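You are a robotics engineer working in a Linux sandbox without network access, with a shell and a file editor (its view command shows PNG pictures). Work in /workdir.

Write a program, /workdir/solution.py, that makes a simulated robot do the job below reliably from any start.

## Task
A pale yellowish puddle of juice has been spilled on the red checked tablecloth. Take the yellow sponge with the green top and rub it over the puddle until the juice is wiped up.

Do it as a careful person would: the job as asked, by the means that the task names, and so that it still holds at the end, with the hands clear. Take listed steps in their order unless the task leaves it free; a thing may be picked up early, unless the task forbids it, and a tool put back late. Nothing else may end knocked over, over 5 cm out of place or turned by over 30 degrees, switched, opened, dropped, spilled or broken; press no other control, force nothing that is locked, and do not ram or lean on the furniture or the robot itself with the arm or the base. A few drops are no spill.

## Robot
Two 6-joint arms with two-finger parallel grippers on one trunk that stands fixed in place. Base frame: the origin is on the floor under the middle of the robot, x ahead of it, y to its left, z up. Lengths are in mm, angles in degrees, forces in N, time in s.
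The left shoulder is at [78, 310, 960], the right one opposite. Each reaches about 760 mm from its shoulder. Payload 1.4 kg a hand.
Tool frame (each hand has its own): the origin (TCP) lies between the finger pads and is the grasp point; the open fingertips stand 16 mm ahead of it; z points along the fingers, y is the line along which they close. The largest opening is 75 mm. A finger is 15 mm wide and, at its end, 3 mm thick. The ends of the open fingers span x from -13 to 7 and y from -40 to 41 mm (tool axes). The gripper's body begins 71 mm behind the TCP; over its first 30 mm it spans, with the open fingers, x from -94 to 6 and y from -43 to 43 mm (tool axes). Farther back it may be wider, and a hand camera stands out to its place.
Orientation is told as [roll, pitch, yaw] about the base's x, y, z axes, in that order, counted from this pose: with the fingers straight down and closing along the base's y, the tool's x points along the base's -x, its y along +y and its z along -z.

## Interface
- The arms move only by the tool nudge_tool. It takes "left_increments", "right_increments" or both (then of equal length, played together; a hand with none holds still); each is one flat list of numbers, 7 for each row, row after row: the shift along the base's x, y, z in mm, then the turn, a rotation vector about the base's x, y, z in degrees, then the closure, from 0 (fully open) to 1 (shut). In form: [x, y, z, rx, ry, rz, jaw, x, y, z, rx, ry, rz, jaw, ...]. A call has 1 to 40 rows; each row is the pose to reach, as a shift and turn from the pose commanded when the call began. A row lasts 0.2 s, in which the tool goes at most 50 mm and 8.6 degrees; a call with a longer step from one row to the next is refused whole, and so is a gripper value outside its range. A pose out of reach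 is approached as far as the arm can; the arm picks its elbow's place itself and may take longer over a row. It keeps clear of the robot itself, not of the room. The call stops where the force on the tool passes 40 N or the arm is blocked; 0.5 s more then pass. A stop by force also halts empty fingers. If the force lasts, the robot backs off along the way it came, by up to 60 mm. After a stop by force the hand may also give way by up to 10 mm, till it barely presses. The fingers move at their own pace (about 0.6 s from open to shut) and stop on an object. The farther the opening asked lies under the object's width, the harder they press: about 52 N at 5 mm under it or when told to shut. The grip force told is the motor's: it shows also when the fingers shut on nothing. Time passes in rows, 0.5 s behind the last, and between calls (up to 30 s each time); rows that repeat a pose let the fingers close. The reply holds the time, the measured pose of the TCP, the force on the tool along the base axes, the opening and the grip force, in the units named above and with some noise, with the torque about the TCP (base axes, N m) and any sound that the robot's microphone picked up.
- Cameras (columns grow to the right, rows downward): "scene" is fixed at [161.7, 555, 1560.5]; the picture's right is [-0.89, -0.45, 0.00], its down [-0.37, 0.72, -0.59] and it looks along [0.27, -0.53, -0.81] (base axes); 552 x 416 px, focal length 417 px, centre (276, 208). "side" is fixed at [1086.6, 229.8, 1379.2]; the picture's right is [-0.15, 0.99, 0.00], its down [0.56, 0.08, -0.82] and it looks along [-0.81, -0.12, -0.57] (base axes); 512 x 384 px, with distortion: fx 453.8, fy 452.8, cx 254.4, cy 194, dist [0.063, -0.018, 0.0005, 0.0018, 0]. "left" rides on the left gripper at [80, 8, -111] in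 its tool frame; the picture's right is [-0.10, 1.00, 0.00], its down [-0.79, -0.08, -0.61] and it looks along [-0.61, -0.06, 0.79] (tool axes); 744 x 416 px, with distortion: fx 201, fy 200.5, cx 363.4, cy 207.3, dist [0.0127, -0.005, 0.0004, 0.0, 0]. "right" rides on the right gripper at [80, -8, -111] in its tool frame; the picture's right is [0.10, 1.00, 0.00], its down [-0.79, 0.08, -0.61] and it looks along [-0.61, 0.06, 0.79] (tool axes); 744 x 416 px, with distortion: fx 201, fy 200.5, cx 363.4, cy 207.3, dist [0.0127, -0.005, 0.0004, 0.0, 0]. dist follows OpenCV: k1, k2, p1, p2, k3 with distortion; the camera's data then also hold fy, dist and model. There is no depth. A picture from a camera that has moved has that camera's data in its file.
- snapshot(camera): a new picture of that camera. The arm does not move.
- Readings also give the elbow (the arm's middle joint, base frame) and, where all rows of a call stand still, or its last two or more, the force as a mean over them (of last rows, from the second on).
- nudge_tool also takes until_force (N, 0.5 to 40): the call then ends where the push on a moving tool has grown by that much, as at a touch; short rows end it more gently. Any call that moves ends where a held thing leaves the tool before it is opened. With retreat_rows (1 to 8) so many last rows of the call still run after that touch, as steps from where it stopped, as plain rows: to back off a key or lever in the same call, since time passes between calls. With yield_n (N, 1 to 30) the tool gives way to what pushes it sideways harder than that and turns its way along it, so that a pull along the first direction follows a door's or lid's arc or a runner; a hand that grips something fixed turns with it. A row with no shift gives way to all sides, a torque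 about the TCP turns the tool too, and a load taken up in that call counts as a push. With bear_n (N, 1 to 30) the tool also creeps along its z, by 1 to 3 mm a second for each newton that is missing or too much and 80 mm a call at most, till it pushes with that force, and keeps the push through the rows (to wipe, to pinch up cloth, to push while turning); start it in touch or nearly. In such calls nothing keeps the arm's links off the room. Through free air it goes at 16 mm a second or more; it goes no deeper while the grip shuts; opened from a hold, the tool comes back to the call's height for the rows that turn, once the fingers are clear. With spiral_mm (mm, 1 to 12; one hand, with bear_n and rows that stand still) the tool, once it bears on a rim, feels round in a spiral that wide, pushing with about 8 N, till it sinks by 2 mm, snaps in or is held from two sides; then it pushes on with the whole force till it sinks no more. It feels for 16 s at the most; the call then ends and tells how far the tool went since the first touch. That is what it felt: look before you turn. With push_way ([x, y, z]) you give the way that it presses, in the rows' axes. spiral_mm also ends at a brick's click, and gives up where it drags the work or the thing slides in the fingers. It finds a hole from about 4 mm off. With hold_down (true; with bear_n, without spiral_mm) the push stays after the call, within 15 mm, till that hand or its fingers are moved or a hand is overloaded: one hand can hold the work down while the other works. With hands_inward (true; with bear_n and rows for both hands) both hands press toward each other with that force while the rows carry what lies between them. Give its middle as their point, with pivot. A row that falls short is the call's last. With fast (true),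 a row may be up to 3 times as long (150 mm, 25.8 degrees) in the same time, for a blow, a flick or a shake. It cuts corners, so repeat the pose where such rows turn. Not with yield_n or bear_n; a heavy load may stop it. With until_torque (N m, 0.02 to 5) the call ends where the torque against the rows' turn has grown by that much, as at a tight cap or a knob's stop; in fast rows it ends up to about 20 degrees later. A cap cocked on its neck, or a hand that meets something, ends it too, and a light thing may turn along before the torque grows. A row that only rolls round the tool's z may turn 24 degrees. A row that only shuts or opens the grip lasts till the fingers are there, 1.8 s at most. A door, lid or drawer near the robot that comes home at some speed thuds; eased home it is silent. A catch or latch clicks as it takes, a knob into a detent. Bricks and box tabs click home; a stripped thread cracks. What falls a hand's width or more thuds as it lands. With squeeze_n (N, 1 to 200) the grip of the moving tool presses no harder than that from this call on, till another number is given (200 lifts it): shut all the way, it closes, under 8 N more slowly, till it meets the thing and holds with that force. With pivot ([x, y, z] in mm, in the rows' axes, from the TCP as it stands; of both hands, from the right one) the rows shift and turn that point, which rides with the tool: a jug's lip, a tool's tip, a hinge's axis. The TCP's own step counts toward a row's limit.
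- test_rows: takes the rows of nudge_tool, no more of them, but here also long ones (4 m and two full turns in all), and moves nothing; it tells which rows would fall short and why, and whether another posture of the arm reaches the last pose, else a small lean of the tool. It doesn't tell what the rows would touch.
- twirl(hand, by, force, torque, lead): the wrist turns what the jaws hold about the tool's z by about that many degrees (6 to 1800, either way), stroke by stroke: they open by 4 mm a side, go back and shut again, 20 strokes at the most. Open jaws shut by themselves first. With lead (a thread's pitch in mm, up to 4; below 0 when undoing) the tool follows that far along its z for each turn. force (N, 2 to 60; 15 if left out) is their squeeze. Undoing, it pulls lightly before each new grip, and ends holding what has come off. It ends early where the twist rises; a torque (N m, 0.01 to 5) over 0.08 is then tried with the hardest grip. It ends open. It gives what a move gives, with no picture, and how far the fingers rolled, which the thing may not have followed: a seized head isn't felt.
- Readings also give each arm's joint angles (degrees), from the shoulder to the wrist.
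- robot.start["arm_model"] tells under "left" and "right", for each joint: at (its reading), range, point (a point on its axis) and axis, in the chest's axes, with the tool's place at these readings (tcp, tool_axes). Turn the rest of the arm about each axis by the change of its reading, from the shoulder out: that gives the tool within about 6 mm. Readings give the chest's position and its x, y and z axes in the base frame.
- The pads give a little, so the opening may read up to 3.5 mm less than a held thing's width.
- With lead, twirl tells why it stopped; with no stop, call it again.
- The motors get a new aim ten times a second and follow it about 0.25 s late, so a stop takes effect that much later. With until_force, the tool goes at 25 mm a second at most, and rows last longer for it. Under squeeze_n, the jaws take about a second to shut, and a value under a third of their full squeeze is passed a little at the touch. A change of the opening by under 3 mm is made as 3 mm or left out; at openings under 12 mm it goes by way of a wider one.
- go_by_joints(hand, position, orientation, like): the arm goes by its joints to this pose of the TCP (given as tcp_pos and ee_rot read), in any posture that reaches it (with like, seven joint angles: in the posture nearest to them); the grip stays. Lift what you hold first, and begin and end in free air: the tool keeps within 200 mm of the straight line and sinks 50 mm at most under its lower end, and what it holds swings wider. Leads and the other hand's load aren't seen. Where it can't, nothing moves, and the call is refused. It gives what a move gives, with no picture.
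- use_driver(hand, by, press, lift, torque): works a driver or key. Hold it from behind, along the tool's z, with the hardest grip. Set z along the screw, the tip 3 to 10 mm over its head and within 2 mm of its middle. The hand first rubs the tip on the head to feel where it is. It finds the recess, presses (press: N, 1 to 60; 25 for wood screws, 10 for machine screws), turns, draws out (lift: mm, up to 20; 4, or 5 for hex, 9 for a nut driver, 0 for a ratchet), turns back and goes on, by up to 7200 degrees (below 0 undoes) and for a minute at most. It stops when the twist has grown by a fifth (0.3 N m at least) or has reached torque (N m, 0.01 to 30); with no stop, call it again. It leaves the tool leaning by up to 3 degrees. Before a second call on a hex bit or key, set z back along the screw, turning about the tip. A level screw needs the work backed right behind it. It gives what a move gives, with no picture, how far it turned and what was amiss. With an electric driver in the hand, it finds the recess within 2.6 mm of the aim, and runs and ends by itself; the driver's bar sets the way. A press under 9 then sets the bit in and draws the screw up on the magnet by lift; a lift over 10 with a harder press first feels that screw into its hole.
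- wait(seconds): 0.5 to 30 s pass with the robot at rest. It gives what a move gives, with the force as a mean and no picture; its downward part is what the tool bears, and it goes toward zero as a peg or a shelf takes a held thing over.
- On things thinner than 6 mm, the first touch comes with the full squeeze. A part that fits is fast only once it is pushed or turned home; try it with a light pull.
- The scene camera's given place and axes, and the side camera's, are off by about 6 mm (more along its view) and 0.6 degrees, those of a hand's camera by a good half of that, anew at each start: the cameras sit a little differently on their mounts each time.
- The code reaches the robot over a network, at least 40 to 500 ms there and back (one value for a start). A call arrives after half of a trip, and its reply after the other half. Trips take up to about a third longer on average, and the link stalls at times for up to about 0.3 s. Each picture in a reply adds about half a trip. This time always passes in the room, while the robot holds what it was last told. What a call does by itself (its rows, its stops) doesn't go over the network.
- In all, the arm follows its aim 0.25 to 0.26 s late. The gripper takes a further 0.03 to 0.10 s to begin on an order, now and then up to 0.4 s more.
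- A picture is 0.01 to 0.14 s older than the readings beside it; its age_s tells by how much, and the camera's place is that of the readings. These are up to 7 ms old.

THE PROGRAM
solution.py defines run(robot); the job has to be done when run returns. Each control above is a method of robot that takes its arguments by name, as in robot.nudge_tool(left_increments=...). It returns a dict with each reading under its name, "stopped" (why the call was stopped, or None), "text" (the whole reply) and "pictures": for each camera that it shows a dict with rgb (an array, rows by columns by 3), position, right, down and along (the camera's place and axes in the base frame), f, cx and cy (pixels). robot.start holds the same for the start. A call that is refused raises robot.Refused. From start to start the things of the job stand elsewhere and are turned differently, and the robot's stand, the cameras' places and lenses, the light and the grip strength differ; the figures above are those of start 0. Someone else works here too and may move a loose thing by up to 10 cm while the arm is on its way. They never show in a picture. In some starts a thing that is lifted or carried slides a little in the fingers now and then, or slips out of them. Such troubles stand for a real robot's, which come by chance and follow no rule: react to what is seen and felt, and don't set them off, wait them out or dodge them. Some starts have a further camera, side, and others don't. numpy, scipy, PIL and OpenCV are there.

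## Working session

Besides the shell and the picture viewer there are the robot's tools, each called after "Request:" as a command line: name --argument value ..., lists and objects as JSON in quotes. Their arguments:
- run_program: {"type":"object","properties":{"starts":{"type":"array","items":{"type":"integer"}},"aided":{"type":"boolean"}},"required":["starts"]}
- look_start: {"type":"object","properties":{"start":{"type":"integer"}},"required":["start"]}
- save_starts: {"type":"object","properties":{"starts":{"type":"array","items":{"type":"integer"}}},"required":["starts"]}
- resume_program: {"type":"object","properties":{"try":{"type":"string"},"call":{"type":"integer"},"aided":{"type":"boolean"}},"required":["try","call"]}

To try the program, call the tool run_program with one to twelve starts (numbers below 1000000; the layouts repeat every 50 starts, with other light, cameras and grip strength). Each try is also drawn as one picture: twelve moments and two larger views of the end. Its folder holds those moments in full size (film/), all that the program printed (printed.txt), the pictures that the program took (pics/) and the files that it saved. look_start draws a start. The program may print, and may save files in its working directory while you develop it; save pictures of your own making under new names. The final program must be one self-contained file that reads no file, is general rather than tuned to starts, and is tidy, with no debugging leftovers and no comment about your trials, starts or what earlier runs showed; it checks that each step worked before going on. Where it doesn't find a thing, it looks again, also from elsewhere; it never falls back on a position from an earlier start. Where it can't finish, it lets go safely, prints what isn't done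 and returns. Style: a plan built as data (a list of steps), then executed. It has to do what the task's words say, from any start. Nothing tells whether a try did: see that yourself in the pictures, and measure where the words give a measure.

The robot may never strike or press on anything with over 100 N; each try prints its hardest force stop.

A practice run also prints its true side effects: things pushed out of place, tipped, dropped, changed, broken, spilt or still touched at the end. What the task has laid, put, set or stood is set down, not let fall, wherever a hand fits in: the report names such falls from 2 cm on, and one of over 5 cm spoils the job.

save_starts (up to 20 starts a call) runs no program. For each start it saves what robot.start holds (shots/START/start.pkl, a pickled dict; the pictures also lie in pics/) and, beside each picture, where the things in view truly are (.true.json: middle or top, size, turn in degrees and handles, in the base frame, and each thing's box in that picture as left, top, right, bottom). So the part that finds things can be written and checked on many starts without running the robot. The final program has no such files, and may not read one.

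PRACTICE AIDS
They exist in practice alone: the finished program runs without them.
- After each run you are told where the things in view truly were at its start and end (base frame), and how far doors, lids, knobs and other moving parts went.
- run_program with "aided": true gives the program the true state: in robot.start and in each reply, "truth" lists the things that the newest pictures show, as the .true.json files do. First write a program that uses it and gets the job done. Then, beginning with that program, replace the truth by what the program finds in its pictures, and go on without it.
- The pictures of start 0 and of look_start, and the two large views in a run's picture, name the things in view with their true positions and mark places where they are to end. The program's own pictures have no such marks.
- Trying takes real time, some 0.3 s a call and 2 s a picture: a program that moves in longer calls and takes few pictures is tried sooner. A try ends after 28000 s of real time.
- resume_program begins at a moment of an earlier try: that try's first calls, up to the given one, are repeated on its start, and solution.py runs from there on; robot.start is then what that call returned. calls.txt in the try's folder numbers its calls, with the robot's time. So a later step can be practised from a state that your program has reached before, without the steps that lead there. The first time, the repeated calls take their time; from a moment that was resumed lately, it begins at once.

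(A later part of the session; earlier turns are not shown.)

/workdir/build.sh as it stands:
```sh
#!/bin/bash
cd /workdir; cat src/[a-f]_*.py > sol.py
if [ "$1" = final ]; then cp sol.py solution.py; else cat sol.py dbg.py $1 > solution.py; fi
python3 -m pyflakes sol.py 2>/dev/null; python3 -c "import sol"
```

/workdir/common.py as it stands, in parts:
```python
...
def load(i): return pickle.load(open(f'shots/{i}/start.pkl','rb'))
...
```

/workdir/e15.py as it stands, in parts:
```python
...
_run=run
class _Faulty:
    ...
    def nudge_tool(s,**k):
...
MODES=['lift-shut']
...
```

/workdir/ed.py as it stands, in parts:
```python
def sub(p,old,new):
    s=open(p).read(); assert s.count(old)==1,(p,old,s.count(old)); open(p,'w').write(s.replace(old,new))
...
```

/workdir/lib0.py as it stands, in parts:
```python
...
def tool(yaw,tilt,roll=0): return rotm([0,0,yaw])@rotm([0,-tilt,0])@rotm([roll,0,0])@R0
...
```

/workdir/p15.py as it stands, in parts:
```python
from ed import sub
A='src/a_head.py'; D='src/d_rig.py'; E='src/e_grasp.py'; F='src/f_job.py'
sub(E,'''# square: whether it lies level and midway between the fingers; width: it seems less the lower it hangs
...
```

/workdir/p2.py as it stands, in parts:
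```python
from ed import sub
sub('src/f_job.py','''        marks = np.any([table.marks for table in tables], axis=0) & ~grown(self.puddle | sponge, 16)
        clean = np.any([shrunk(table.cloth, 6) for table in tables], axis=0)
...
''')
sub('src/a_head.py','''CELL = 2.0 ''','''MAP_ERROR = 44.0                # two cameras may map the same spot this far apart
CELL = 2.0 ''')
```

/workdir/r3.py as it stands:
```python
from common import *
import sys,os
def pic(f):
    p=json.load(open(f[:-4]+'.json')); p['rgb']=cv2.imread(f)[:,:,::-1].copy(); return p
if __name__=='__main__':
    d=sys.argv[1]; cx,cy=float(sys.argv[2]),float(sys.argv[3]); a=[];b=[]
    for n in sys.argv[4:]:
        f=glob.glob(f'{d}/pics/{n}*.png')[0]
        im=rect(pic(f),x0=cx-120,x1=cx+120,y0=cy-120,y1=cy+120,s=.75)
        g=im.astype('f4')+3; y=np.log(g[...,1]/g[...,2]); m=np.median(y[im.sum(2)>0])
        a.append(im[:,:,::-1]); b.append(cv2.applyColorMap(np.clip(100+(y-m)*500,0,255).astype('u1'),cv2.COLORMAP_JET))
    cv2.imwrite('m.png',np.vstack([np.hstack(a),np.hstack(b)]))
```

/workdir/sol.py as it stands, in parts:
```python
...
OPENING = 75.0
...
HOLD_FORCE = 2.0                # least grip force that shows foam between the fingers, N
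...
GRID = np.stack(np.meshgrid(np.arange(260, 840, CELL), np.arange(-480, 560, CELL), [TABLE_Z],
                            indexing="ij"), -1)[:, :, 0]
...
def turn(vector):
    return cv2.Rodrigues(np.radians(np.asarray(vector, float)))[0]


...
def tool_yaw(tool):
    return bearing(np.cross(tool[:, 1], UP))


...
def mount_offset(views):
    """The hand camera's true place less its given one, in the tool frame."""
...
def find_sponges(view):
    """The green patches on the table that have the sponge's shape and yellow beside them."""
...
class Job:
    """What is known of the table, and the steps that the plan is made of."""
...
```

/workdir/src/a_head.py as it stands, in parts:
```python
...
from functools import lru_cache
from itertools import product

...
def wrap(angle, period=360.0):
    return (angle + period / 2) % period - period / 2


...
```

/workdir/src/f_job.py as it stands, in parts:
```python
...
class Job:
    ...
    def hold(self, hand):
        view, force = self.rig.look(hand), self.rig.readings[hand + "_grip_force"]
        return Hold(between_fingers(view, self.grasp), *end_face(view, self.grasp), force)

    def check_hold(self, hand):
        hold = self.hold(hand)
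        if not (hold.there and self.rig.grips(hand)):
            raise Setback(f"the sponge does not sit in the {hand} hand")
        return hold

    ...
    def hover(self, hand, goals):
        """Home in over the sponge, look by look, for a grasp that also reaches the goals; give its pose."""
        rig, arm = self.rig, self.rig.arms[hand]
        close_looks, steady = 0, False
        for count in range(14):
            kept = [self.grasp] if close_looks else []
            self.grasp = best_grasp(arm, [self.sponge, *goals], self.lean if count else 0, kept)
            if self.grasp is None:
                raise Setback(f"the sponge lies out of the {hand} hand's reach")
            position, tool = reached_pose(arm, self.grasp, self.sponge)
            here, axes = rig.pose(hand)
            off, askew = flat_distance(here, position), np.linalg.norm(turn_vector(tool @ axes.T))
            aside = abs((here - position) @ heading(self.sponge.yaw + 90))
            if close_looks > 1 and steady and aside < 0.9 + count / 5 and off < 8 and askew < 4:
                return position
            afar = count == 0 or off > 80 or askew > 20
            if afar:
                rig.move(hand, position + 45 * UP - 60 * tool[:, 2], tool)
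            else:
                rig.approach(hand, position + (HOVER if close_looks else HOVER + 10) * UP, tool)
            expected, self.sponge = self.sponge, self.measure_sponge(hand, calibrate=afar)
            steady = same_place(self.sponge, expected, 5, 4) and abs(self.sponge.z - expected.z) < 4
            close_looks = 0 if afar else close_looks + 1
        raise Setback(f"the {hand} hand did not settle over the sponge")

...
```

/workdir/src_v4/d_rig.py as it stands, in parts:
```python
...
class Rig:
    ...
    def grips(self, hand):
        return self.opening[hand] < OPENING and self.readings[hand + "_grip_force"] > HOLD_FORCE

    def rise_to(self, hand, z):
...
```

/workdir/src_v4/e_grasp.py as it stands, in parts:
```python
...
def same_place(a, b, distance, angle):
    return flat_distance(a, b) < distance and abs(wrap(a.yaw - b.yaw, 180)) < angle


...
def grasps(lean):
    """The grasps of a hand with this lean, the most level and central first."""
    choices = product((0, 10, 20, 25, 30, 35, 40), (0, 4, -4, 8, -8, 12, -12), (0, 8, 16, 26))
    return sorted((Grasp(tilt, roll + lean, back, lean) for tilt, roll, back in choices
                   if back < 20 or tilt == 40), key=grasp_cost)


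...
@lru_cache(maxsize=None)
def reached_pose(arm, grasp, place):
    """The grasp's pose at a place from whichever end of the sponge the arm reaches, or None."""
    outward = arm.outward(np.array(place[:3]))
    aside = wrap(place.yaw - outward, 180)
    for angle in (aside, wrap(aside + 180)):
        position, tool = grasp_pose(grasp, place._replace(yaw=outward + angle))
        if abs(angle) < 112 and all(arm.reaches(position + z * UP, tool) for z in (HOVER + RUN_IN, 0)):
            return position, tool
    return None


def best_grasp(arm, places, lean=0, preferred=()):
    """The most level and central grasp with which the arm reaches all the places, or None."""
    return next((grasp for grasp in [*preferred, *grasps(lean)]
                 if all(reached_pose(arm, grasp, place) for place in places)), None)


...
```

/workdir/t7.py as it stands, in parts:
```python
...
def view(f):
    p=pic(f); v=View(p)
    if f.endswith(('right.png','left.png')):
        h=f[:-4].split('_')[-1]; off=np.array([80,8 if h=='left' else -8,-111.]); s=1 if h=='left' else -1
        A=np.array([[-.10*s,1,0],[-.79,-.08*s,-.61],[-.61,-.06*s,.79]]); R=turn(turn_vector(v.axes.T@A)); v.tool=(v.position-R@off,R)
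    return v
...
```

```bash
cd /workdir && grep -B3 -A4 -E "left the tool.* 0.9$" runs/0[34]*/trace.txt | cut -c1-200 | head -30; cat > p3.py <<'EOF'
from ed import sub
sub('src/d_rig.py','''        return self.opening[hand] < OPENING and self.readings[hand + "_grip_force"] > HOLD_FORCE
''','''        """Whether foam presses on the fingers; the force can dip for a moment, so a low one is read again."""
        if self.opening[hand] == OPENING:
            return False
        for _ in range(2):
            if self.readings[hand + "_grip_force"] <= HOLD_FORCE:
                self.readings = self.robot.wait(seconds=0.5)
        return self.readings[hand + "_grip_force"] > HOLD_FORCE
''')
sub('src/f_job.py','''        hold = self.hold(hand)
        if not (hold.there and self.rig.grips(hand)):
''','''        gripped, hold = self.rig.grips(hand), self.hold(hand)
        if not (gripped and hold.there):
''')
EOF
python3 p3.py; ls e*.py; cat e13.py 2>/dev/null | head -40; cat e15.py
```

```text
runs/045_start607/trace.txt-[40.8] set_opening left 36.0 ->  @[628.2, 14.0, 790.2] [-6.7, -41.4, 9.1] F[3.8, -1.3, 1.8] g36.9/5.0 
runs/045_start607/trace.txt-   ROLL 11.4 Grasp(tilt=40, roll=-6, back=16, lean=-2)
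runs/045_start607/trace.txt-[40.8] check_hold left 15.0 ->  @[628.2, 14.0, 790.2] [-6.7, -41.4, 9.1] F[3.8, -1.3, 1.8] g36.9/5.0 0 Grasp(tilt=40, roll=-6, back=16, lean=-2) 
runs/045_start607/trace.txt:   TEXT ['stopped in row 1 (left hand): the held thing left the tool; the commanded pose is now the measured one'] 36.1 0.9
runs/045_start607/trace.txt-[44.3] pick_up left handover () -> EXC  
runs/045_start607/trace.txt-[45.3] set_opening left 75.0 ->  @[618.0, 21.6, 813.6] [-3.7, -38.4, 7.3] F[-1.2, 1.0, -0.2] g75.0/0.0 
runs/045_start607/trace.txt-[48.5] set_opening left 75.0 ->  @[614.8, 23.1, 815.4] [-2.9, -37.6, 6.8] F[1.4, -0.3, -1.4] g75.0/0.1 
runs/045_start607/trace.txt-   stroke [550.2, 16.6, 815.1] [-2.9, -37.5, 6.5] [5.0, -3.8, -0.8] 75.0 0.0
--
runs/045_start607/trace.txt-[82.5] set_opening left 36.0 ->  @[622.6, 15.1, 790.7] [-5.0, -42.6, 14.8] F[-2.8, 0.8, 5.8] g36.7/4.4 
runs/045_start607/trace.txt-   ROLL 1.7 Grasp(tilt=40, roll=-6, back=16, lean=-2)
runs/045_start607/trace.txt-[82.5] check_hold left 15.0 ->  @[622.6, 15.1, 790.7] [-5.0, -42.6, 14.8] F[-2.8, 0.8, 5.8] g36.7/4.4 0 Grasp(tilt=40, roll=-6, back=16, lean=-2) 
runs/045_start607/trace.txt:   TEXT ['stopped in row 1 (left hand): the held thing left the tool; the commanded pose is now the measured one'] 36.1 0.9
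runs/045_start607/trace.txt-[86.2] pick_up left handover () -> EXC  (1.9s)
runs/045_start607/trace.txt-[87.4] set_opening left 75.0 ->  @[615.2, 16.1, 811.8] [-3.8, -40.1, 13.3] F[1.1, 0.0, 0.4] g75.0/0.0 
runs/045_start607/trace.txt-[89.9] set_opening left 75.0 ->  @[615.4, 16.1, 814.8] [-3.6, -39.9, 13.2] F[-0.8, 1.4, -0.8] g75.0/0.1 
runs/045_start607/trace.txt-   stroke [548.2, 5.4, 806.9] [-2.6, -39.0, 12.2] [6.0, -4.2, -0.7] 75.0 0.1
e1.py
e10.py
e11.py
e12.py
e13.py
e14.py
e15.py
e2.py
e3.py
e4.py
e5.py
e6.py
e7.py
e8.py
e9.py
ed.py

def run(robot):
    job=Job(robot); rig=job.rig; job.survey()
    hand=job.carrier([job.sponge])[0]; rig.park(OTHER[hand]); log=[]
    for d in (0,3.5,-5,6.5,-8,12,-20):
        try:
            p=job.hover(hand,[]); tool=reached_pose(rig.arms[hand],job.grasp,job.sponge)[1]
            side=np.cross(UP,heading(tool_yaw(tool)))
            if d:
                for _ in range(2): rig.approach(hand,p+HOVER*UP+d*side,tool)
            rec=dict(d=d,grasp=tuple(job.grasp),place=tuple(job.sponge),p=p,views=[])
            def look():
                v=rig.look(hand); rec['views'].append(dict(vars(v),rgb=v.rgb.astype('u1')))
                S=find_sponges(v); s=f'z{v.tool[0][2]-p[2]:.1f} off{(v.tool[0]-p)@side:.1f}'
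                for x in S: s+=f' [{((x.top-v.tool[0])@v.tool[1]).round(1)} lean{x.lean.round(1)} mis{x.misfit:.1f}]'
                return s
            o=[look()]; rig.lower_to(hand,p[2]); o.append(look())
            rig.rise_to(hand,p[2]+HOVER+10); o.append(look()); log.append(rec)
            print(d,job.grasp,*o,sep='\n   ',file=_log)
            job.sponge=job.measure_sponge(hand)
        except Setback as e:
            print(d,e); break
    _pk.dump(log,open('log.pkl','wb'))

# fault injection: the fingers open for a moment (a slip) at a chosen phase, or part-open (a slide)
_run=run
class _Faulty:
    def __init__(s,robot,mode):
        s.r=robot; s.mode=mode; s.Refused=robot.Refused; s.start=robot.start; s.n=0; s.done=False; s.snapshot=robot.snapshot
    def nudge_tool(s,**k):
        import sys
        (key,rows),=k.items(); a=np.array(rows).reshape(-1,7)
        names=[]; f=sys._getframe()
        while f: names.append(f.f_code.co_name); f=f.f_back
        m=s.mode.split('-')[0]
        hit={'lift':'rise_to' in names and 'pick_up' in names,'carry':'carry' in names and 'move' in names,
             'wipe':'wipe' in names and 'carry' not in names and len(a)>6,'back':'lay_down' in names and 'move' in names and 'right' in key}[m]
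        if not s.done and a[0,6]>0.3 and hit:
            s.n+=1
            if s.n==(2 if m=='wipe' else 1):
                s.done=True; print('INJECT',s.mode); h=len(a)//2; c=a[0,6]
                a[h:,6]=0.1
                r=s.r.nudge_tool(**{key:a.ravel().tolist()})
                return s.r.nudge_tool(**{key:[0,0,0,0,0,0,c]}) if s.mode.endswith('shut') else r
        return s.r.nudge_tool(**k)
MODES=['lift-shut']
def run(robot):
    key=round(robot.start['left_tcp_pos'][0]*10+robot.start['right_tcp_pos'][1]*10)
    _run(_Faulty(robot,MODES[key%len(MODES)]))
```

```bash
cd /workdir && python3 - <<'EOF'
s=open('e15.py').read()
s=s.replace("s.snapshot=robot.snapshot","s.snapshot=robot.snapshot; s.wait=robot.wait")
s=s.replace("        hit={","        if m=='ghost': return s.r.nudge_tool(**k)\n        hit={")
s=s.replace("s.done=True; print('INJECT',s.mode);","s.done=True; print('INJECT',s.mode)\n                if s.mode.endswith('dip'):\n                    r=dict(s.r.nudge_tool(**k)); r[key.split('_')[0]+'_grip_force']=0.9; r['stopped']='stopped: the held thing left the tool'; return r\n               ")
s=s[:s.index("MODES=")]+'''MODES=['lift-dip','ghost','carry-shut','wipe-dip','wipe-shut','back-dip']
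def run(robot):
    import os
    n=len(os.listdir('/tmp/e16')) if os.path.isdir('/tmp/e16') else None
    key=round(robot.start['left_tcp_pos'][0]*10+robot.start['right_tcp_pos'][1]*10)
    mode=MODES[key%len(MODES)]
    if mode=='ghost':
        print('INJECT ghost'); f=Job.find_juice
        def g(self):
            f(self); self.juice=np.linalg.norm(GRID[...,:2]-[830,-100],axis=-1)<5
        Job.find_juice=g
    _run(_Faulty(robot,mode))
'''
s=s.replace("    import os\n    n=len(os.listdir('/tmp/e16')) if os.path.isdir('/tmp/e16') else None\n","")
open('e16.py','w').write(s)
EOF
./build.sh e16.py && python3 -c "import solution" && python3 - <<'EOF'
import glob,pickle
M=['lift-dip','ghost','carry-shut','wipe-dip','wipe-shut','back-dip']; out={}
for f in glob.glob('/workdir/shots/*/start.pkl'):
    s=pickle.load(open(f,'rb')); k=round(s['left_tcp_pos'][0]*10+s['right_tcp_pos'][1]*10)%6
    out.setdefault(M[k],[]).append(int(f.split('/')[-2]))
for k,v in out.items(): print(k,sorted(v)[:14])
EOF
```

```text
wipe-shut [0, 2, 3, 17, 18, 20, 24, 27]
wipe-dip [5, 10, 12, 13, 23, 25, 26]
carry-shut [6, 8, 9, 15, 16, 21]
back-dip [11, 19]
lift-dip [1, 4, 7, 14]
ghost [22, 28, 29]
```

Request:
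run_program --starts '[14,22,15,26,2,19]'

```text
start 14: the program ran to its end; ended at 233 s after 136 calls; force stops 0; side effects: none; picture: runs/055_start14/film.png
truly, at the start (base frame, mm): sponge middle [565.0, 71.0, 776.0]
truly, at the end (base frame, mm): sponge middle [561.0, 73.0, 776.0]
INJECT lift-dip
Done: the juice is wiped up and the sponge is laid down

start 22: the program ran to its end; ended at 248 s after 158 calls; force stops 0; side effects: none; picture: runs/055_start22/film.png
truly, at the start (base frame, mm): sponge middle [445.0, 164.0, 776.0]; chilli middle [708.0, -135.0, 763.0], turned -89.0 degrees; chilli middle [709.0, -101.0, 764.0], turned -90.0 degrees; chilli middle [709.0, -73.0, 763.0], turned -95.0 degrees; chilli middle [708.0, -34.0, 763.0], turned -93.0 degrees; chilli middle [709.0, -3.0, 764.0], turned -90.0 degrees; turmeric root middle [710.0, -234.0, 768.0], turned -90.0 degrees
truly, at the end (base frame, mm): sponge middle [441.0, 166.0, 776.0]; white lid middle [705.0, -385.0, 875.0], turned -90.0 degrees; empty jar middle [705.0, -385.0, 819.0], turned -90.0 degrees
INJECT ghost
Setback: some juice is left
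Setback: the sponge cannot be brought to the juice
Setback: the sponge cannot be brought to the juice
Setback: the sponge cannot be brought to the juice
Not done: the juice is not all wiped up

start 15: the program ran to its end; ended at 154 s after 101 calls; force stops 0; side effects: none; picture: runs/055_start15/film.png
truly, at the start (base frame, mm): sponge middle [447.0, 61.0, 776.0]; chilli middle [658.0, -135.0, 763.0], turned -89.0 degrees; chilli middle [659.0, -101.0, 764.0], turned -90.0 degrees; turmeric root middle [659.0, -234.0, 768.0], turned -90.0 degrees; chilli middle [659.0, -73.0, 763.0], turned -95.0 degrees; turmeric root middle [648.0, -281.0, 768.0], turned -90.0 degrees; chilli middle [658.0, -34.0, 763.0], turned -93.0 degrees; white lid middle [655.0, -385.0, 875.0], turned -90.0 degrees; chilli middle [659.0, -3.0, 764.0], turned -90.0 degrees; empty jar middle [655.0, -385.0, 819.0], turned -90.0 degrees; turmeric slice middle [647.0, 86.0, 767.0], turned 50.0 degrees; turmeric slice middle [676.0, 78.0, 769.0], turned -20.0 degrees; blue saucer middle [665.0, 95.0, 769.0], turned -90.0 degrees; turmeric slice middle [669.0, 103.0, 773.0], turned -170.0 degrees; turmeric slice middle [668.0, 100.0, 768.0], turned -90.0 degrees; turmeric slice middle [652.0, 120.0, 768.0], turned 120.0 degrees
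truly, at the end (base frame, mm): sponge middle [443.0, 59.0, 776.0]; white lid middle [655.0, -385.0, 875.0], turned -90.0 degrees; empty jar middle [655.0, -385.0, 819.0], turned -90.0 degrees; turmeric root middle [648.0, -281.0, 768.0], turned -90.0 degrees; candle middle [640.0, 365.0, 782.0], turned -90.0 degrees; measuring jug middle [705.0, -500.0, 818.0], turned -30.0 degrees; turmeric root middle [659.0, -234.0, 768.0], turned -90.0 degrees; lemon wedge middle [671.0, 581.0, 770.0], turned -85.0 degrees
INJECT carry-shut
Setback: the sponge does not sit in the right hand
Done: the juice is wiped up and the sponge is laid down

start 26: the program ran to its end; ended at 128 s after 79 calls; force stops 0; side effects: none; picture: runs/055_start26/film.png
truly, at the start (base frame, mm): sponge middle [436.0, 122.0, 776.0]; chilli middle [708.0, -85.0, 763.0], turned -89.0 degrees; turmeric root middle [709.0, -184.0, 768.0], turned -90.0 degrees; turmeric root middle [698.0, -231.0, 768.0], turned -90.0 degrees; chilli middle [709.0, -51.0, 764.0], turned -90.0 degrees; white lid middle [705.0, -335.0, 875.0], turned -90.0 degrees; chilli middle [709.0, -23.0, 763.0], turned -95.0 degrees
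truly, at the end (base frame, mm): sponge middle [431.0, 116.0, 776.0]; white lid middle [705.0, -335.0, 875.0], turned -90.0 degrees; empty jar middle [705.0, -335.0, 819.0], turned -90.0 degrees
INJECT wipe-dip
Done: the juice is wiped up and the sponge is laid down

start 2: the program ran to its end; ended at 205 s after 133 calls; force stops 0; side effects: none; picture: runs/055_start2/film.png
truly, at the start (base frame, mm): sponge middle [435.0, 190.0, 776.0]; ginger slice middle [649.0, 169.0, 768.0], turned -20.0 degrees; ginger slice middle [654.0, 197.0, 773.0], turned -170.0 degrees; ginger slice middle [652.0, 198.0, 768.0], turned -90.0 degrees; white saucer middle [665.0, 180.0, 769.0], turned -90.0 degrees; turmeric slice middle [652.0, 70.0, 768.0], turned 120.0 degrees; candle middle [640.0, 315.0, 782.0], turned -90.0 degrees; turmeric slice middle [647.0, 36.0, 767.0], turned 50.0 degrees; ginger slice middle [677.0, 159.0, 767.0], turned 50.0 degrees; ginger slice middle [683.0, 190.0, 768.0], turned 120.0 degrees; turmeric slice middle [669.0, 53.0, 773.0], turned -170.0 degrees; blue saucer middle [665.0, 45.0, 769.0], turned -90.0 degrees; turmeric slice middle [668.0, 50.0, 768.0], turned -90.0 degrees; turmeric slice middle [676.0, 28.0, 769.0], turned -20.0 degrees; chilli middle [659.0, -53.0, 764.0], turned -90.0 degrees; chilli middle [658.0, -84.0, 763.0], turned -93.0 degrees
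truly, at the end (base frame, mm): sponge middle [427.0, 191.0, 776.0]; empty jar middle [655.0, -435.0, 819.0], turned -90.0 degrees; turmeric root middle [648.0, -331.0, 768.0], turned -90.0 degrees; turmeric root middle [659.0, -284.0, 768.0], turned -90.0 degrees; lemon wedge middle [671.0, 531.0, 770.0], turned -85.0 degrees; lemon wedge middle [672.0, 577.0, 770.0], turned -98.0 degrees
INJECT wipe-shut
Done: the juice is wiped up and the sponge is laid down

start 19: the program ran to its end; ended at 115 s after 78 calls; force stops 0; side effects: none; picture: runs/055_start19/film.png
truly, at the start (base frame, mm): sponge middle [457.0, 66.0, 776.0]; candle middle [640.0, 365.0, 782.0], turned -90.0 degrees; lemon wedge middle [671.0, 581.0, 770.0], turned -85.0 degrees; lemon wedge middle [672.0, 627.0, 770.0], turned -98.0 degrees; steel plate middle [690.0, 605.0, 770.0], turned -90.0 degrees; lemon wedge middle [702.0, 581.0, 771.0], turned -88.0 degrees; lemon wedge middle [703.0, 630.0, 771.0], turned -91.0 degrees; chilli middle [658.0, -135.0, 763.0], turned -89.0 degrees; white lid middle [655.0, -385.0, 875.0], turned -90.0 degrees; lemon wedge middle [732.0, 581.0, 770.0], turned -100.0 degrees; turmeric root middle [659.0, -234.0, 768.0], turned -90.0 degrees; chilli middle [659.0, -101.0, 764.0], turned -90.0 degrees; turmeric root middle [648.0, -281.0, 768.0], turned -90.0 degrees; lemon wedge middle [731.0, 630.0, 770.0], turned -83.0 degrees
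truly, at the end (base frame, mm): sponge middle [453.0, 57.0, 776.0]; white lid middle [655.0, -385.0, 875.0], turned -90.0 degrees; empty jar middle [655.0, -385.0, 819.0], turned -90.0 degrees; turmeric root middle [648.0, -281.0, 768.0], turned -90.0 degrees; candle middle [640.0, 365.0, 782.0], turned -90.0 degrees; measuring jug middle [705.0, -500.0, 818.0], turned -30.0 degrees; turmeric root middle [659.0, -234.0, 768.0], turned -90.0 degrees; lemon wedge middle [671.0, 581.0, 770.0], turned -85.0 degrees
INJECT back-dip
Done: the juice is wiped up and the sponge is laid down
```

```bash
cd /workdir && ./build.sh final && cp solution.py final_candidate_6.py && awk 'length>112' solution.py; grep -n -i -E "debug|trace|trial|inject|open\(|imwrite|truth" solution.py; python3 - <<'EOF'
import random; random.seed(7); L=list(range(50)); random.shuffle(L)
print([random.randrange(300,19000)*50+l for l in L[:36]])
EOF
```

```text
[625124, 174635, 912414, 117881, 939660, 112698, 352411, 828316, 886178, 715579, 529692, 777838, 757480, 607408, 506100, 422046, 309519, 414912, 149121, 506943, 875497, 826172, 577799, 750357, 486789, 134918, 208433, 853751, 700090, 285267, 575436, 264015, 816144, 705926, 79227, 142155]
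```

Request:
run_program --starts '[625124,174635,912414,117881,939660,112698,352411,828316,886178,715579,529692,777838]'

```text
start 625124: the program ran to its end; ended at 252 s after 133 calls; force stops 0; side effects: none; picture: runs/056_start625124/film.png
truly, at the start (base frame, mm): sponge middle [629.0, 237.0, 776.0]
truly, at the end (base frame, mm): sponge middle [624.0, 235.0, 776.0]
Done: the juice is wiped up and the sponge is laid down

start 174635: the program ran to its end; ended at 213 s after 134 calls; force stops 0; side effects: none; picture: runs/056_start174635/film.png
truly, at the start (base frame, mm): sponge middle [533.0, 176.0, 776.0]; ginger slice middle [649.0, 269.0, 768.0], turned -20.0 degrees; ginger slice middle [654.0, 297.0, 773.0], turned -170.0 degrees; turmeric slice middle [652.0, 170.0, 768.0], turned 120.0 degrees; ginger slice middle [652.0, 298.0, 768.0], turned -90.0 degrees; turmeric slice middle [647.0, 136.0, 767.0], turned 50.0 degrees; white saucer middle [665.0, 280.0, 769.0], turned -90.0 degrees; chilli middle [658.0, -85.0, 763.0], turned -89.0 degrees; turmeric slice middle [669.0, 153.0, 773.0], turned -170.0 degrees; blue saucer middle [665.0, 145.0, 769.0], turned -90.0 degrees; turmeric slice middle [668.0, 150.0, 768.0], turned -90.0 degrees; chilli middle [659.0, -51.0, 764.0], turned -90.0 degrees; ginger slice middle [677.0, 259.0, 767.0], turned 50.0 degrees; turmeric root middle [659.0, -184.0, 768.0], turned -90.0 degrees; candle middle [640.0, 415.0, 782.0], turned -90.0 degrees; turmeric root middle [648.0, -231.0, 768.0], turned -90.0 degrees
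truly, at the end (base frame, mm): sponge middle [527.0, 179.0, 776.0]; white lid middle [655.0, -335.0, 875.0], turned -90.0 degrees; empty jar middle [655.0, -335.0, 819.0], turned -90.0 degrees; turmeric root middle [648.0, -231.0, 768.0], turned -90.0 degrees; measuring jug middle [705.0, -450.0, 818.0], turned -30.0 degrees; candle middle [640.0, 415.0, 782.0], turned -90.0 degrees
Done: the juice is wiped up and the sponge is laid down

start 912414: the program ran to its end; ended at 232 s after 134 calls; force stops 0; side effects: none; picture: runs/056_start912414/film.png
truly, at the start (base frame, mm): sponge middle [565.0, 71.0, 776.0]
truly, at the end (base frame, mm): sponge middle [557.0, 78.0, 776.0]
Done: the juice is wiped up and the sponge is laid down

start 117881: the program ran to its end; ended at 230 s after 128 calls; force stops 0; side effects: none; picture: runs/056_start117881/film.png
truly, at the start (base frame, mm): sponge middle [578.0, 200.0, 776.0]; chilli middle [709.0, -101.0, 764.0], turned -90.0 degrees; chilli middle [709.0, -73.0, 763.0], turned -95.0 degrees; ginger slice middle [699.0, 219.0, 768.0], turned -20.0 degrees; chilli middle [708.0, -34.0, 763.0], turned -93.0 degrees; chilli middle [708.0, -135.0, 763.0], turned -89.0 degrees; ginger slice middle [704.0, 248.0, 773.0], turned -170.0 degrees; ginger slice middle [702.0, 248.0, 768.0], turned -90.0 degrees; chilli middle [709.0, -3.0, 764.0], turned -90.0 degrees; candle middle [690.0, 365.0, 782.0], turned -90.0 degrees; turmeric slice middle [702.0, 120.0, 768.0], turned 120.0 degrees; white saucer middle [715.0, 230.0, 769.0], turned -90.0 degrees; turmeric slice middle [697.0, 86.0, 767.0], turned 50.0 degrees; turmeric root middle [710.0, -234.0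, 768.0], turned -90.0 degrees; ginger slice middle [727.0, 209.0, 767.0], turned 50.0 degrees
truly, at the end (base frame, mm): sponge middle [574.0, 202.0, 776.0]; empty jar middle [705.0, -385.0, 819.0], turned -90.0 degrees
Done: the juice is wiped up and the sponge is laid down

start 939660: the program ran to its end; ended at 216 s after 137 calls; force stops 0; side effects: none; picture: runs/056_start939660/film.png
truly, at the start (base frame, mm): sponge middle [529.0, 271.0, 776.0]
truly, at the end (base frame, mm): sponge middle [526.0, 272.0, 776.0]; white lid middle [705.0, -385.0, 875.0], turned -90.0 degrees; empty jar middle [705.0, -385.0, 819.0], turned -90.0 degrees
Done: the juice is wiped up and the sponge is laid down

start 112698: the program ran to its end; ended at 216 s after 139 calls; force stops 0; side effects: none; picture: runs/056_start112698/film.png
truly, at the start (base frame, mm): sponge middle [548.0, 212.0, 776.0]
truly, at the end (base frame, mm): sponge middle [541.0, 211.0, 776.0]
Done: the juice is wiped up and the sponge is laid down

start 352411: the program ran to its end; ended at 253 s after 138 calls; force stops 0; side effects: none; picture: runs/056_start352411/film.png
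truly, at the start (base frame, mm): sponge middle [531.0, 77.0, 776.0]; turmeric slice middle [652.0, 170.0, 768.0], turned 120.0 degrees; turmeric slice middle [647.0, 136.0, 767.0], turned 50.0 degrees; ginger slice middle [649.0, 269.0, 768.0], turned -20.0 degrees; ginger slice middle [654.0, 297.0, 773.0], turned -170.0 degrees; ginger slice middle [652.0, 298.0, 768.0], turned -90.0 degrees; turmeric slice middle [669.0, 153.0, 773.0], turned -170.0 degrees; blue saucer middle [665.0, 145.0, 769.0], turned -90.0 degrees; turmeric slice middle [668.0, 150.0, 768.0], turned -90.0 degrees; white saucer middle [665.0, 280.0, 769.0], turned -90.0 degrees; ginger slice middle [677.0, 259.0, 767.0], turned 50.0 degrees; turmeric slice middle [676.0, 128.0, 769.0], turned -20.0 degrees; chilli middle [659.0, 47.0, 764.0], turned -90.0 degrees; ginger slice middle [683.0, 290.0, 768.0], turned 120.0 degrees; candle middle [640.0, 415.0, 782.0], turned -90.0 degrees; chilli middle [658.0, 16.0, 763.0], turned -93.0 degrees
truly, at the end (base frame, mm): sponge middle [524.0, 81.0, 776.0]; white lid middle [655.0, -335.0, 875.0], turned -90.0 degrees; empty jar middle [655.0, -335.0, 819.0], turned -90.0 degrees; candle middle [640.0, 415.0, 782.0], turned -90.0 degrees; measuring jug middle [705.0, -450.0, 818.0], turned -30.0 degrees; turmeric root middle [648.0, -231.0, 768.0], turned -90.0 degrees
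Done: the juice is wiped up and the sponge is laid down

start 828316: the program ran to its end; ended at 107 s after 71 calls; force stops 0; side effects: none; picture: runs/056_start828316/film.png
truly, at the start (base frame, mm): sponge middle [471.0, 23.0, 776.0]; chilli middle [708.0, -185.0, 763.0], turned -89.0 degrees; turmeric root middle [709.0, -284.0, 768.0], turned -90.0 degrees; turmeric root middle [698.0, -331.0, 768.0], turned -90.0 degrees; chilli middle [709.0, -151.0, 764.0], turned -90.0 degrees; chilli middle [709.0, -123.0, 763.0], turned -95.0 degrees; white lid middle [705.0, -435.0, 875.0], turned -90.0 degrees; chilli middle [708.0, -84.0, 763.0], turned -93.0 degrees
truly, at the end (base frame, mm): sponge middle [467.0, 18.0, 776.0]; white lid middle [705.0, -435.0, 875.0], turned -90.0 degrees; empty jar middle [705.0, -435.0, 819.0], turned -90.0 degrees; turmeric root middle [698.0, -331.0, 768.0], turned -90.0 degrees
Done: the juice is wiped up and the sponge is laid down

start 886178: the program ran to its end; ended at 240 s after 130 calls; force stops 0; side effects: none; picture: runs/056_start886178/film.png
truly, at the start (base frame, mm): sponge middle [515.0, 243.0, 776.0]
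truly, at the end (base frame, mm): sponge middle [508.0, 243.0, 776.0]
Done: the juice is wiped up and the sponge is laid down

start 715579: the program ran to its end; ended at 228 s after 137 calls; force stops 0; side effects: none; picture: runs/056_start715579/film.png
truly, at the start (base frame, mm): sponge middle [554.0, 194.0, 776.0]; chilli middle [709.0, -101.0, 764.0], turned -90.0 degrees; chilli middle [708.0, -135.0, 763.0], turned -89.0 degrees; chilli middle [709.0, -73.0, 763.0], turned -95.0 degrees; chilli middle [708.0, -34.0, 763.0], turned -93.0 degrees; chilli middle [709.0, -3.0, 764.0], turned -90.0 degrees
truly, at the end (base frame, mm): sponge middle [546.0, 194.0, 776.0]; white lid middle [705.0, -385.0, 875.0], turned -90.0 degrees; empty jar middle [705.0, -385.0, 819.0], turned -90.0 degrees
Done: the juice is wiped up and the sponge is laid down

start 529692: the program ran to its end; ended at 225 s after 134 calls; force stops 0; side effects: none; picture: runs/056_start529692/film.png
truly, at the start (base frame, mm): sponge middle [610.0, 23.0, 776.0]
truly, at the end (base frame, mm): sponge middle [608.0, 22.0, 776.0]
Done: the juice is wiped up and the sponge is laid down

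start 777838: the program ran to its end; ended at 377 s after 171 calls; force stops 0; side effects: none; picture: runs/056_start777838/film.png
truly, at the start (base frame, mm): sponge middle [540.0, 197.0, 776.0]; ginger slice middle [699.0, 169.0, 768.0], turned -20.0 degrees; ginger slice middle [704.0, 197.0, 773.0], turned -170.0 degrees; ginger slice middle [702.0, 198.0, 768.0], turned -90.0 degrees; candle middle [690.0, 315.0, 782.0], turned -90.0 degrees; white saucer middle [715.0, 180.0, 769.0], turned -90.0 degrees; turmeric slice middle [702.0, 70.0, 768.0], turned 120.0 degrees; ginger slice middle [727.0, 159.0, 767.0], turned 50.0 degrees; ginger slice middle [733.0, 190.0, 768.0], turned 120.0 degrees; turmeric slice middle [697.0, 36.0, 767.0], turned 50.0 degrees; turmeric slice middle [719.0, 53.0, 773.0], turned -170.0 degrees; blue saucer middle [715.0, 45.0, 769.0], turned -90.0 degrees; turmeric slice middle [718.0, 50.0, 768.0], turned -90.0 degrees; turmeric slice middle [726.0, 28.0, 769.0], turned -20.0 degrees
truly, at the end (base frame, mm): sponge middle [538.0, 201.0, 776.0]; white lid middle [705.0, -435.0, 875.0], turned -90.0 degrees; empty jar middle [705.0, -435.0, 819.0], turned -90.0 degrees; turmeric root middle [698.0, -331.0, 768.0], turned -90.0 degrees
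Setback: the left hand did not settle over the sponge
Done: the juice is wiped up and the sponge is laid down
```

```bash
cd /workdir && python3 t12.py 056 && cp m.png m12.png; cat > t33.py <<'EOF'
from t7 import *
d=sys.argv[1]; fs=sorted(glob.glob(d+'/pics/*_left.png'))
for f in fs[1:24]:
    v=view(f); off=mount_offset([view(d+'/pics/000_left.png'),view(fs[1])]); v.position=v.position+v.tool[1]@off
    S=find_sponges(v); tcp,tool=v.tool
    s=min(S,key=lambda s:s.misfit) if S else None
    print(f[-12:-9],tcp.round(1),round(tool_yaw(tool),1),*( [(tcp+turn([*s.lean,0]).T@(s.top-tcp)).round(1),round(s.yaw,1),s.lean.round(1),round(s.misfit,1)] if s else []))
EOF
python3 t33.py runs/056_start777838
```

```text
014 [535.3 229.7 892.2] -81.4 [542.6 197.1 794.3] -81.8 [2.7 3.4] 0.3
016 [543.6 199.2 840.3] -82.4 [544.5 199.4 794.9] -82.0 [2.3 3.9] 0.4
020 [545.4 190.7 898.6] 98.5 [540.5 199.8 792.8] -81.9 [-0.4  1.3] 0.6
024 [542.4 212.6 886. ] -81.5 [543.7 197.8 794.9] -82.0 [2.7 3.5] 0.4
027 [544.9 201.  847.5] -82.6 [544.6 198.9 794.8] -82.0 [2.3 3.6] 0.3
031 [543.4 189.8 896. ] 98.5 [540.9 199.7 793.1] -82.1 [-0.4  1.6] 0.6
035 [542.8 212.6 886.1] -81.5 [542.9 197.8 794.6] -82.0 [2.5 3. ] 0.4
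038 [543.9 200.9 849.6] -82.8 [544.  199.3 794.5] -82.0 [2.2 3.9] 0.4
040 [546.  201.9 835. ] -81.6 [544.3 199.5 794.9] -82.0 [2.1 4. ] 0.3
044 [544.9 191.6 901.6] 98.4 [541.4 200.6 792.5] -81.9 [-0.7  1.8] 0.6
048 [544.1 214.2 888.2] -81.1 [544.1 197.3 794.8] -82.1 [2.6 3.8] 0.5
052 [542.2 188.4 886.1] 98.4 [540.1 199.6 792.7] -82.0 [-0.3  1.1] 0.6
056 [541.3 214.2 882. ] -81.4 [543.8 198.1 794.9] -82.1 [2.4 3.6] 0.4
059 [545.4 198.9 852.6] -82.5 [544.9 198.9 794.9] -82.0 [2.4 4. ] 0.3
064 [546.2 215.3 905.3] -80.8 [542.5 197.2 792.9] -82.0 [2.4 3.5] 0.5
067 [545.2 198.7 839.1] -82.5 [544.3 200.  794.5] -82.0 [2.3 3.9] 0.3
069 [546.2 203.2 832.6] -81.6 [543.6 199.8 794.5] -82.0 [2.2 3.7] 0.4
071 [543.7 202.4 826.5] -82.0 [543.9 199.8 794.7] -81.9 [2.1 4. ] 0.3
075 [544.2 202.3 787.2] -81.9 [542.9 201.2 793.6] -82.2 [2.  3.5] 0.5
077 [544.1 202.6 787. ] -81.9
080 [538.2 203.7 817.9] -81.8
083 [506.4  49.7 823.3] 35.1
086 [503.8  50.8 802.3] 34.8
```

View /workdir/m12.png

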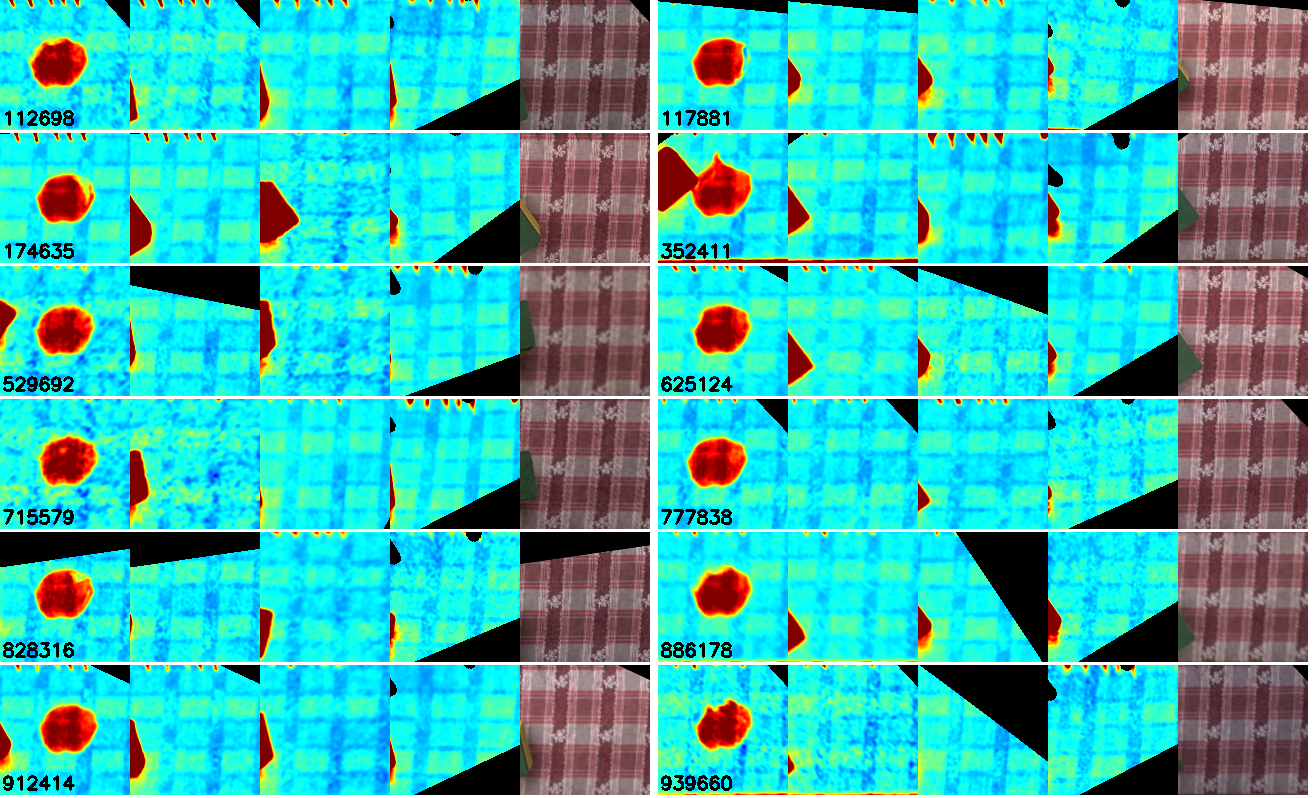

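```bash
cd /workdir && cat > p4.py <<'EOF'
from ed import sub
sub('src/a_head.py','from itertools import product','from itertools import product, zip_longest')
sub('src/e_grasp.py','''def reached_pose(arm, grasp, place):
    """The grasp's pose at a place from whichever end of the sponge the arm reaches, or None."""
    outward = arm.outward(np.array(place[:3]))
    aside = wrap(place.yaw - outward, 180)
    for angle in (aside, wrap(aside + 180)):
''','''def reached_pose(arm, grasp, place, facing=None):
    """The grasp's pose at a place from whichever end of the sponge the arm reaches, or None.

    facing, a rough yaw of the tool, admits only one of the ends.
    """
    outward = arm.outward(np.array(place[:3]))
    aside = wrap(place.yaw - outward, 180)
    for angle in (aside, wrap(aside + 180)):
        if facing is not None and abs(wrap(outward + angle - facing)) > 90:
            continue
''')
sub('src/e_grasp.py','''def best_grasp(arm, places, lean=0, preferred=()):
    """The most level and central grasp with which the arm reaches all the places, or None."""
    return next((grasp for grasp in [*preferred, *grasps(lean)]
                 if all(reached_pose(arm, grasp, place) for place in places)), None)
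''','''def best_grasp(arm, places, lean=0, preferred=(), facing=None):
    """The most level and central grasp that reaches all the places, the first one so facing, or None."""
    return next((grasp for grasp in [*preferred, *grasps(lean)]
                 if all(reached_pose(arm, grasp, *goal) for goal in zip_longest(places, [facing]))), None)
''')
sub('src/f_job.py','close_looks, steady = 0, False','close_looks, steady, facing = 0, False, None')
sub('src/f_job.py','self.lean if count else 0, kept)','self.lean if count else 0, kept, facing)')
sub('src/f_job.py','position, tool = reached_pose(arm, self.grasp, self.sponge)','position, tool = reached_pose(arm, self.grasp, self.sponge, facing)')
sub('src/f_job.py','''            close_looks = 0 if afar else close_looks + 1
''','''            facing = tool_yaw(tool) if same_place(self.sponge, expected, 60, 20) else None
            close_looks = 0 if afar else close_looks + 1
''')
EOF
python3 p4.py && ./build.sh final && awk 'length>112' solution.py; grep -n "reached_pose\|best_grasp" solution.py
```

```text
681:def reached_pose(arm, grasp, place, facing=None):
697:def best_grasp(arm, places, lean=0, preferred=(), facing=None):
700:                 if all(reached_pose(arm, grasp, *goal) for goal in zip_longest(places, [facing]))), None)
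704:    grasp = best_grasp(arm, places, lean)
793:            if at_points(room, place[:3] + rim).min() > THING_CLEARANCE and reached_pose(arm, longest, place):
1070:            self.grasp = best_grasp(arm, [self.sponge, *goals], self.lean if count else 0, kept, facing)
1073:            position, tool = reached_pose(arm, self.grasp, self.sponge, facing)
1148:        pose = reached_pose(self.rig.arms[hand], self.grasp, place)
```

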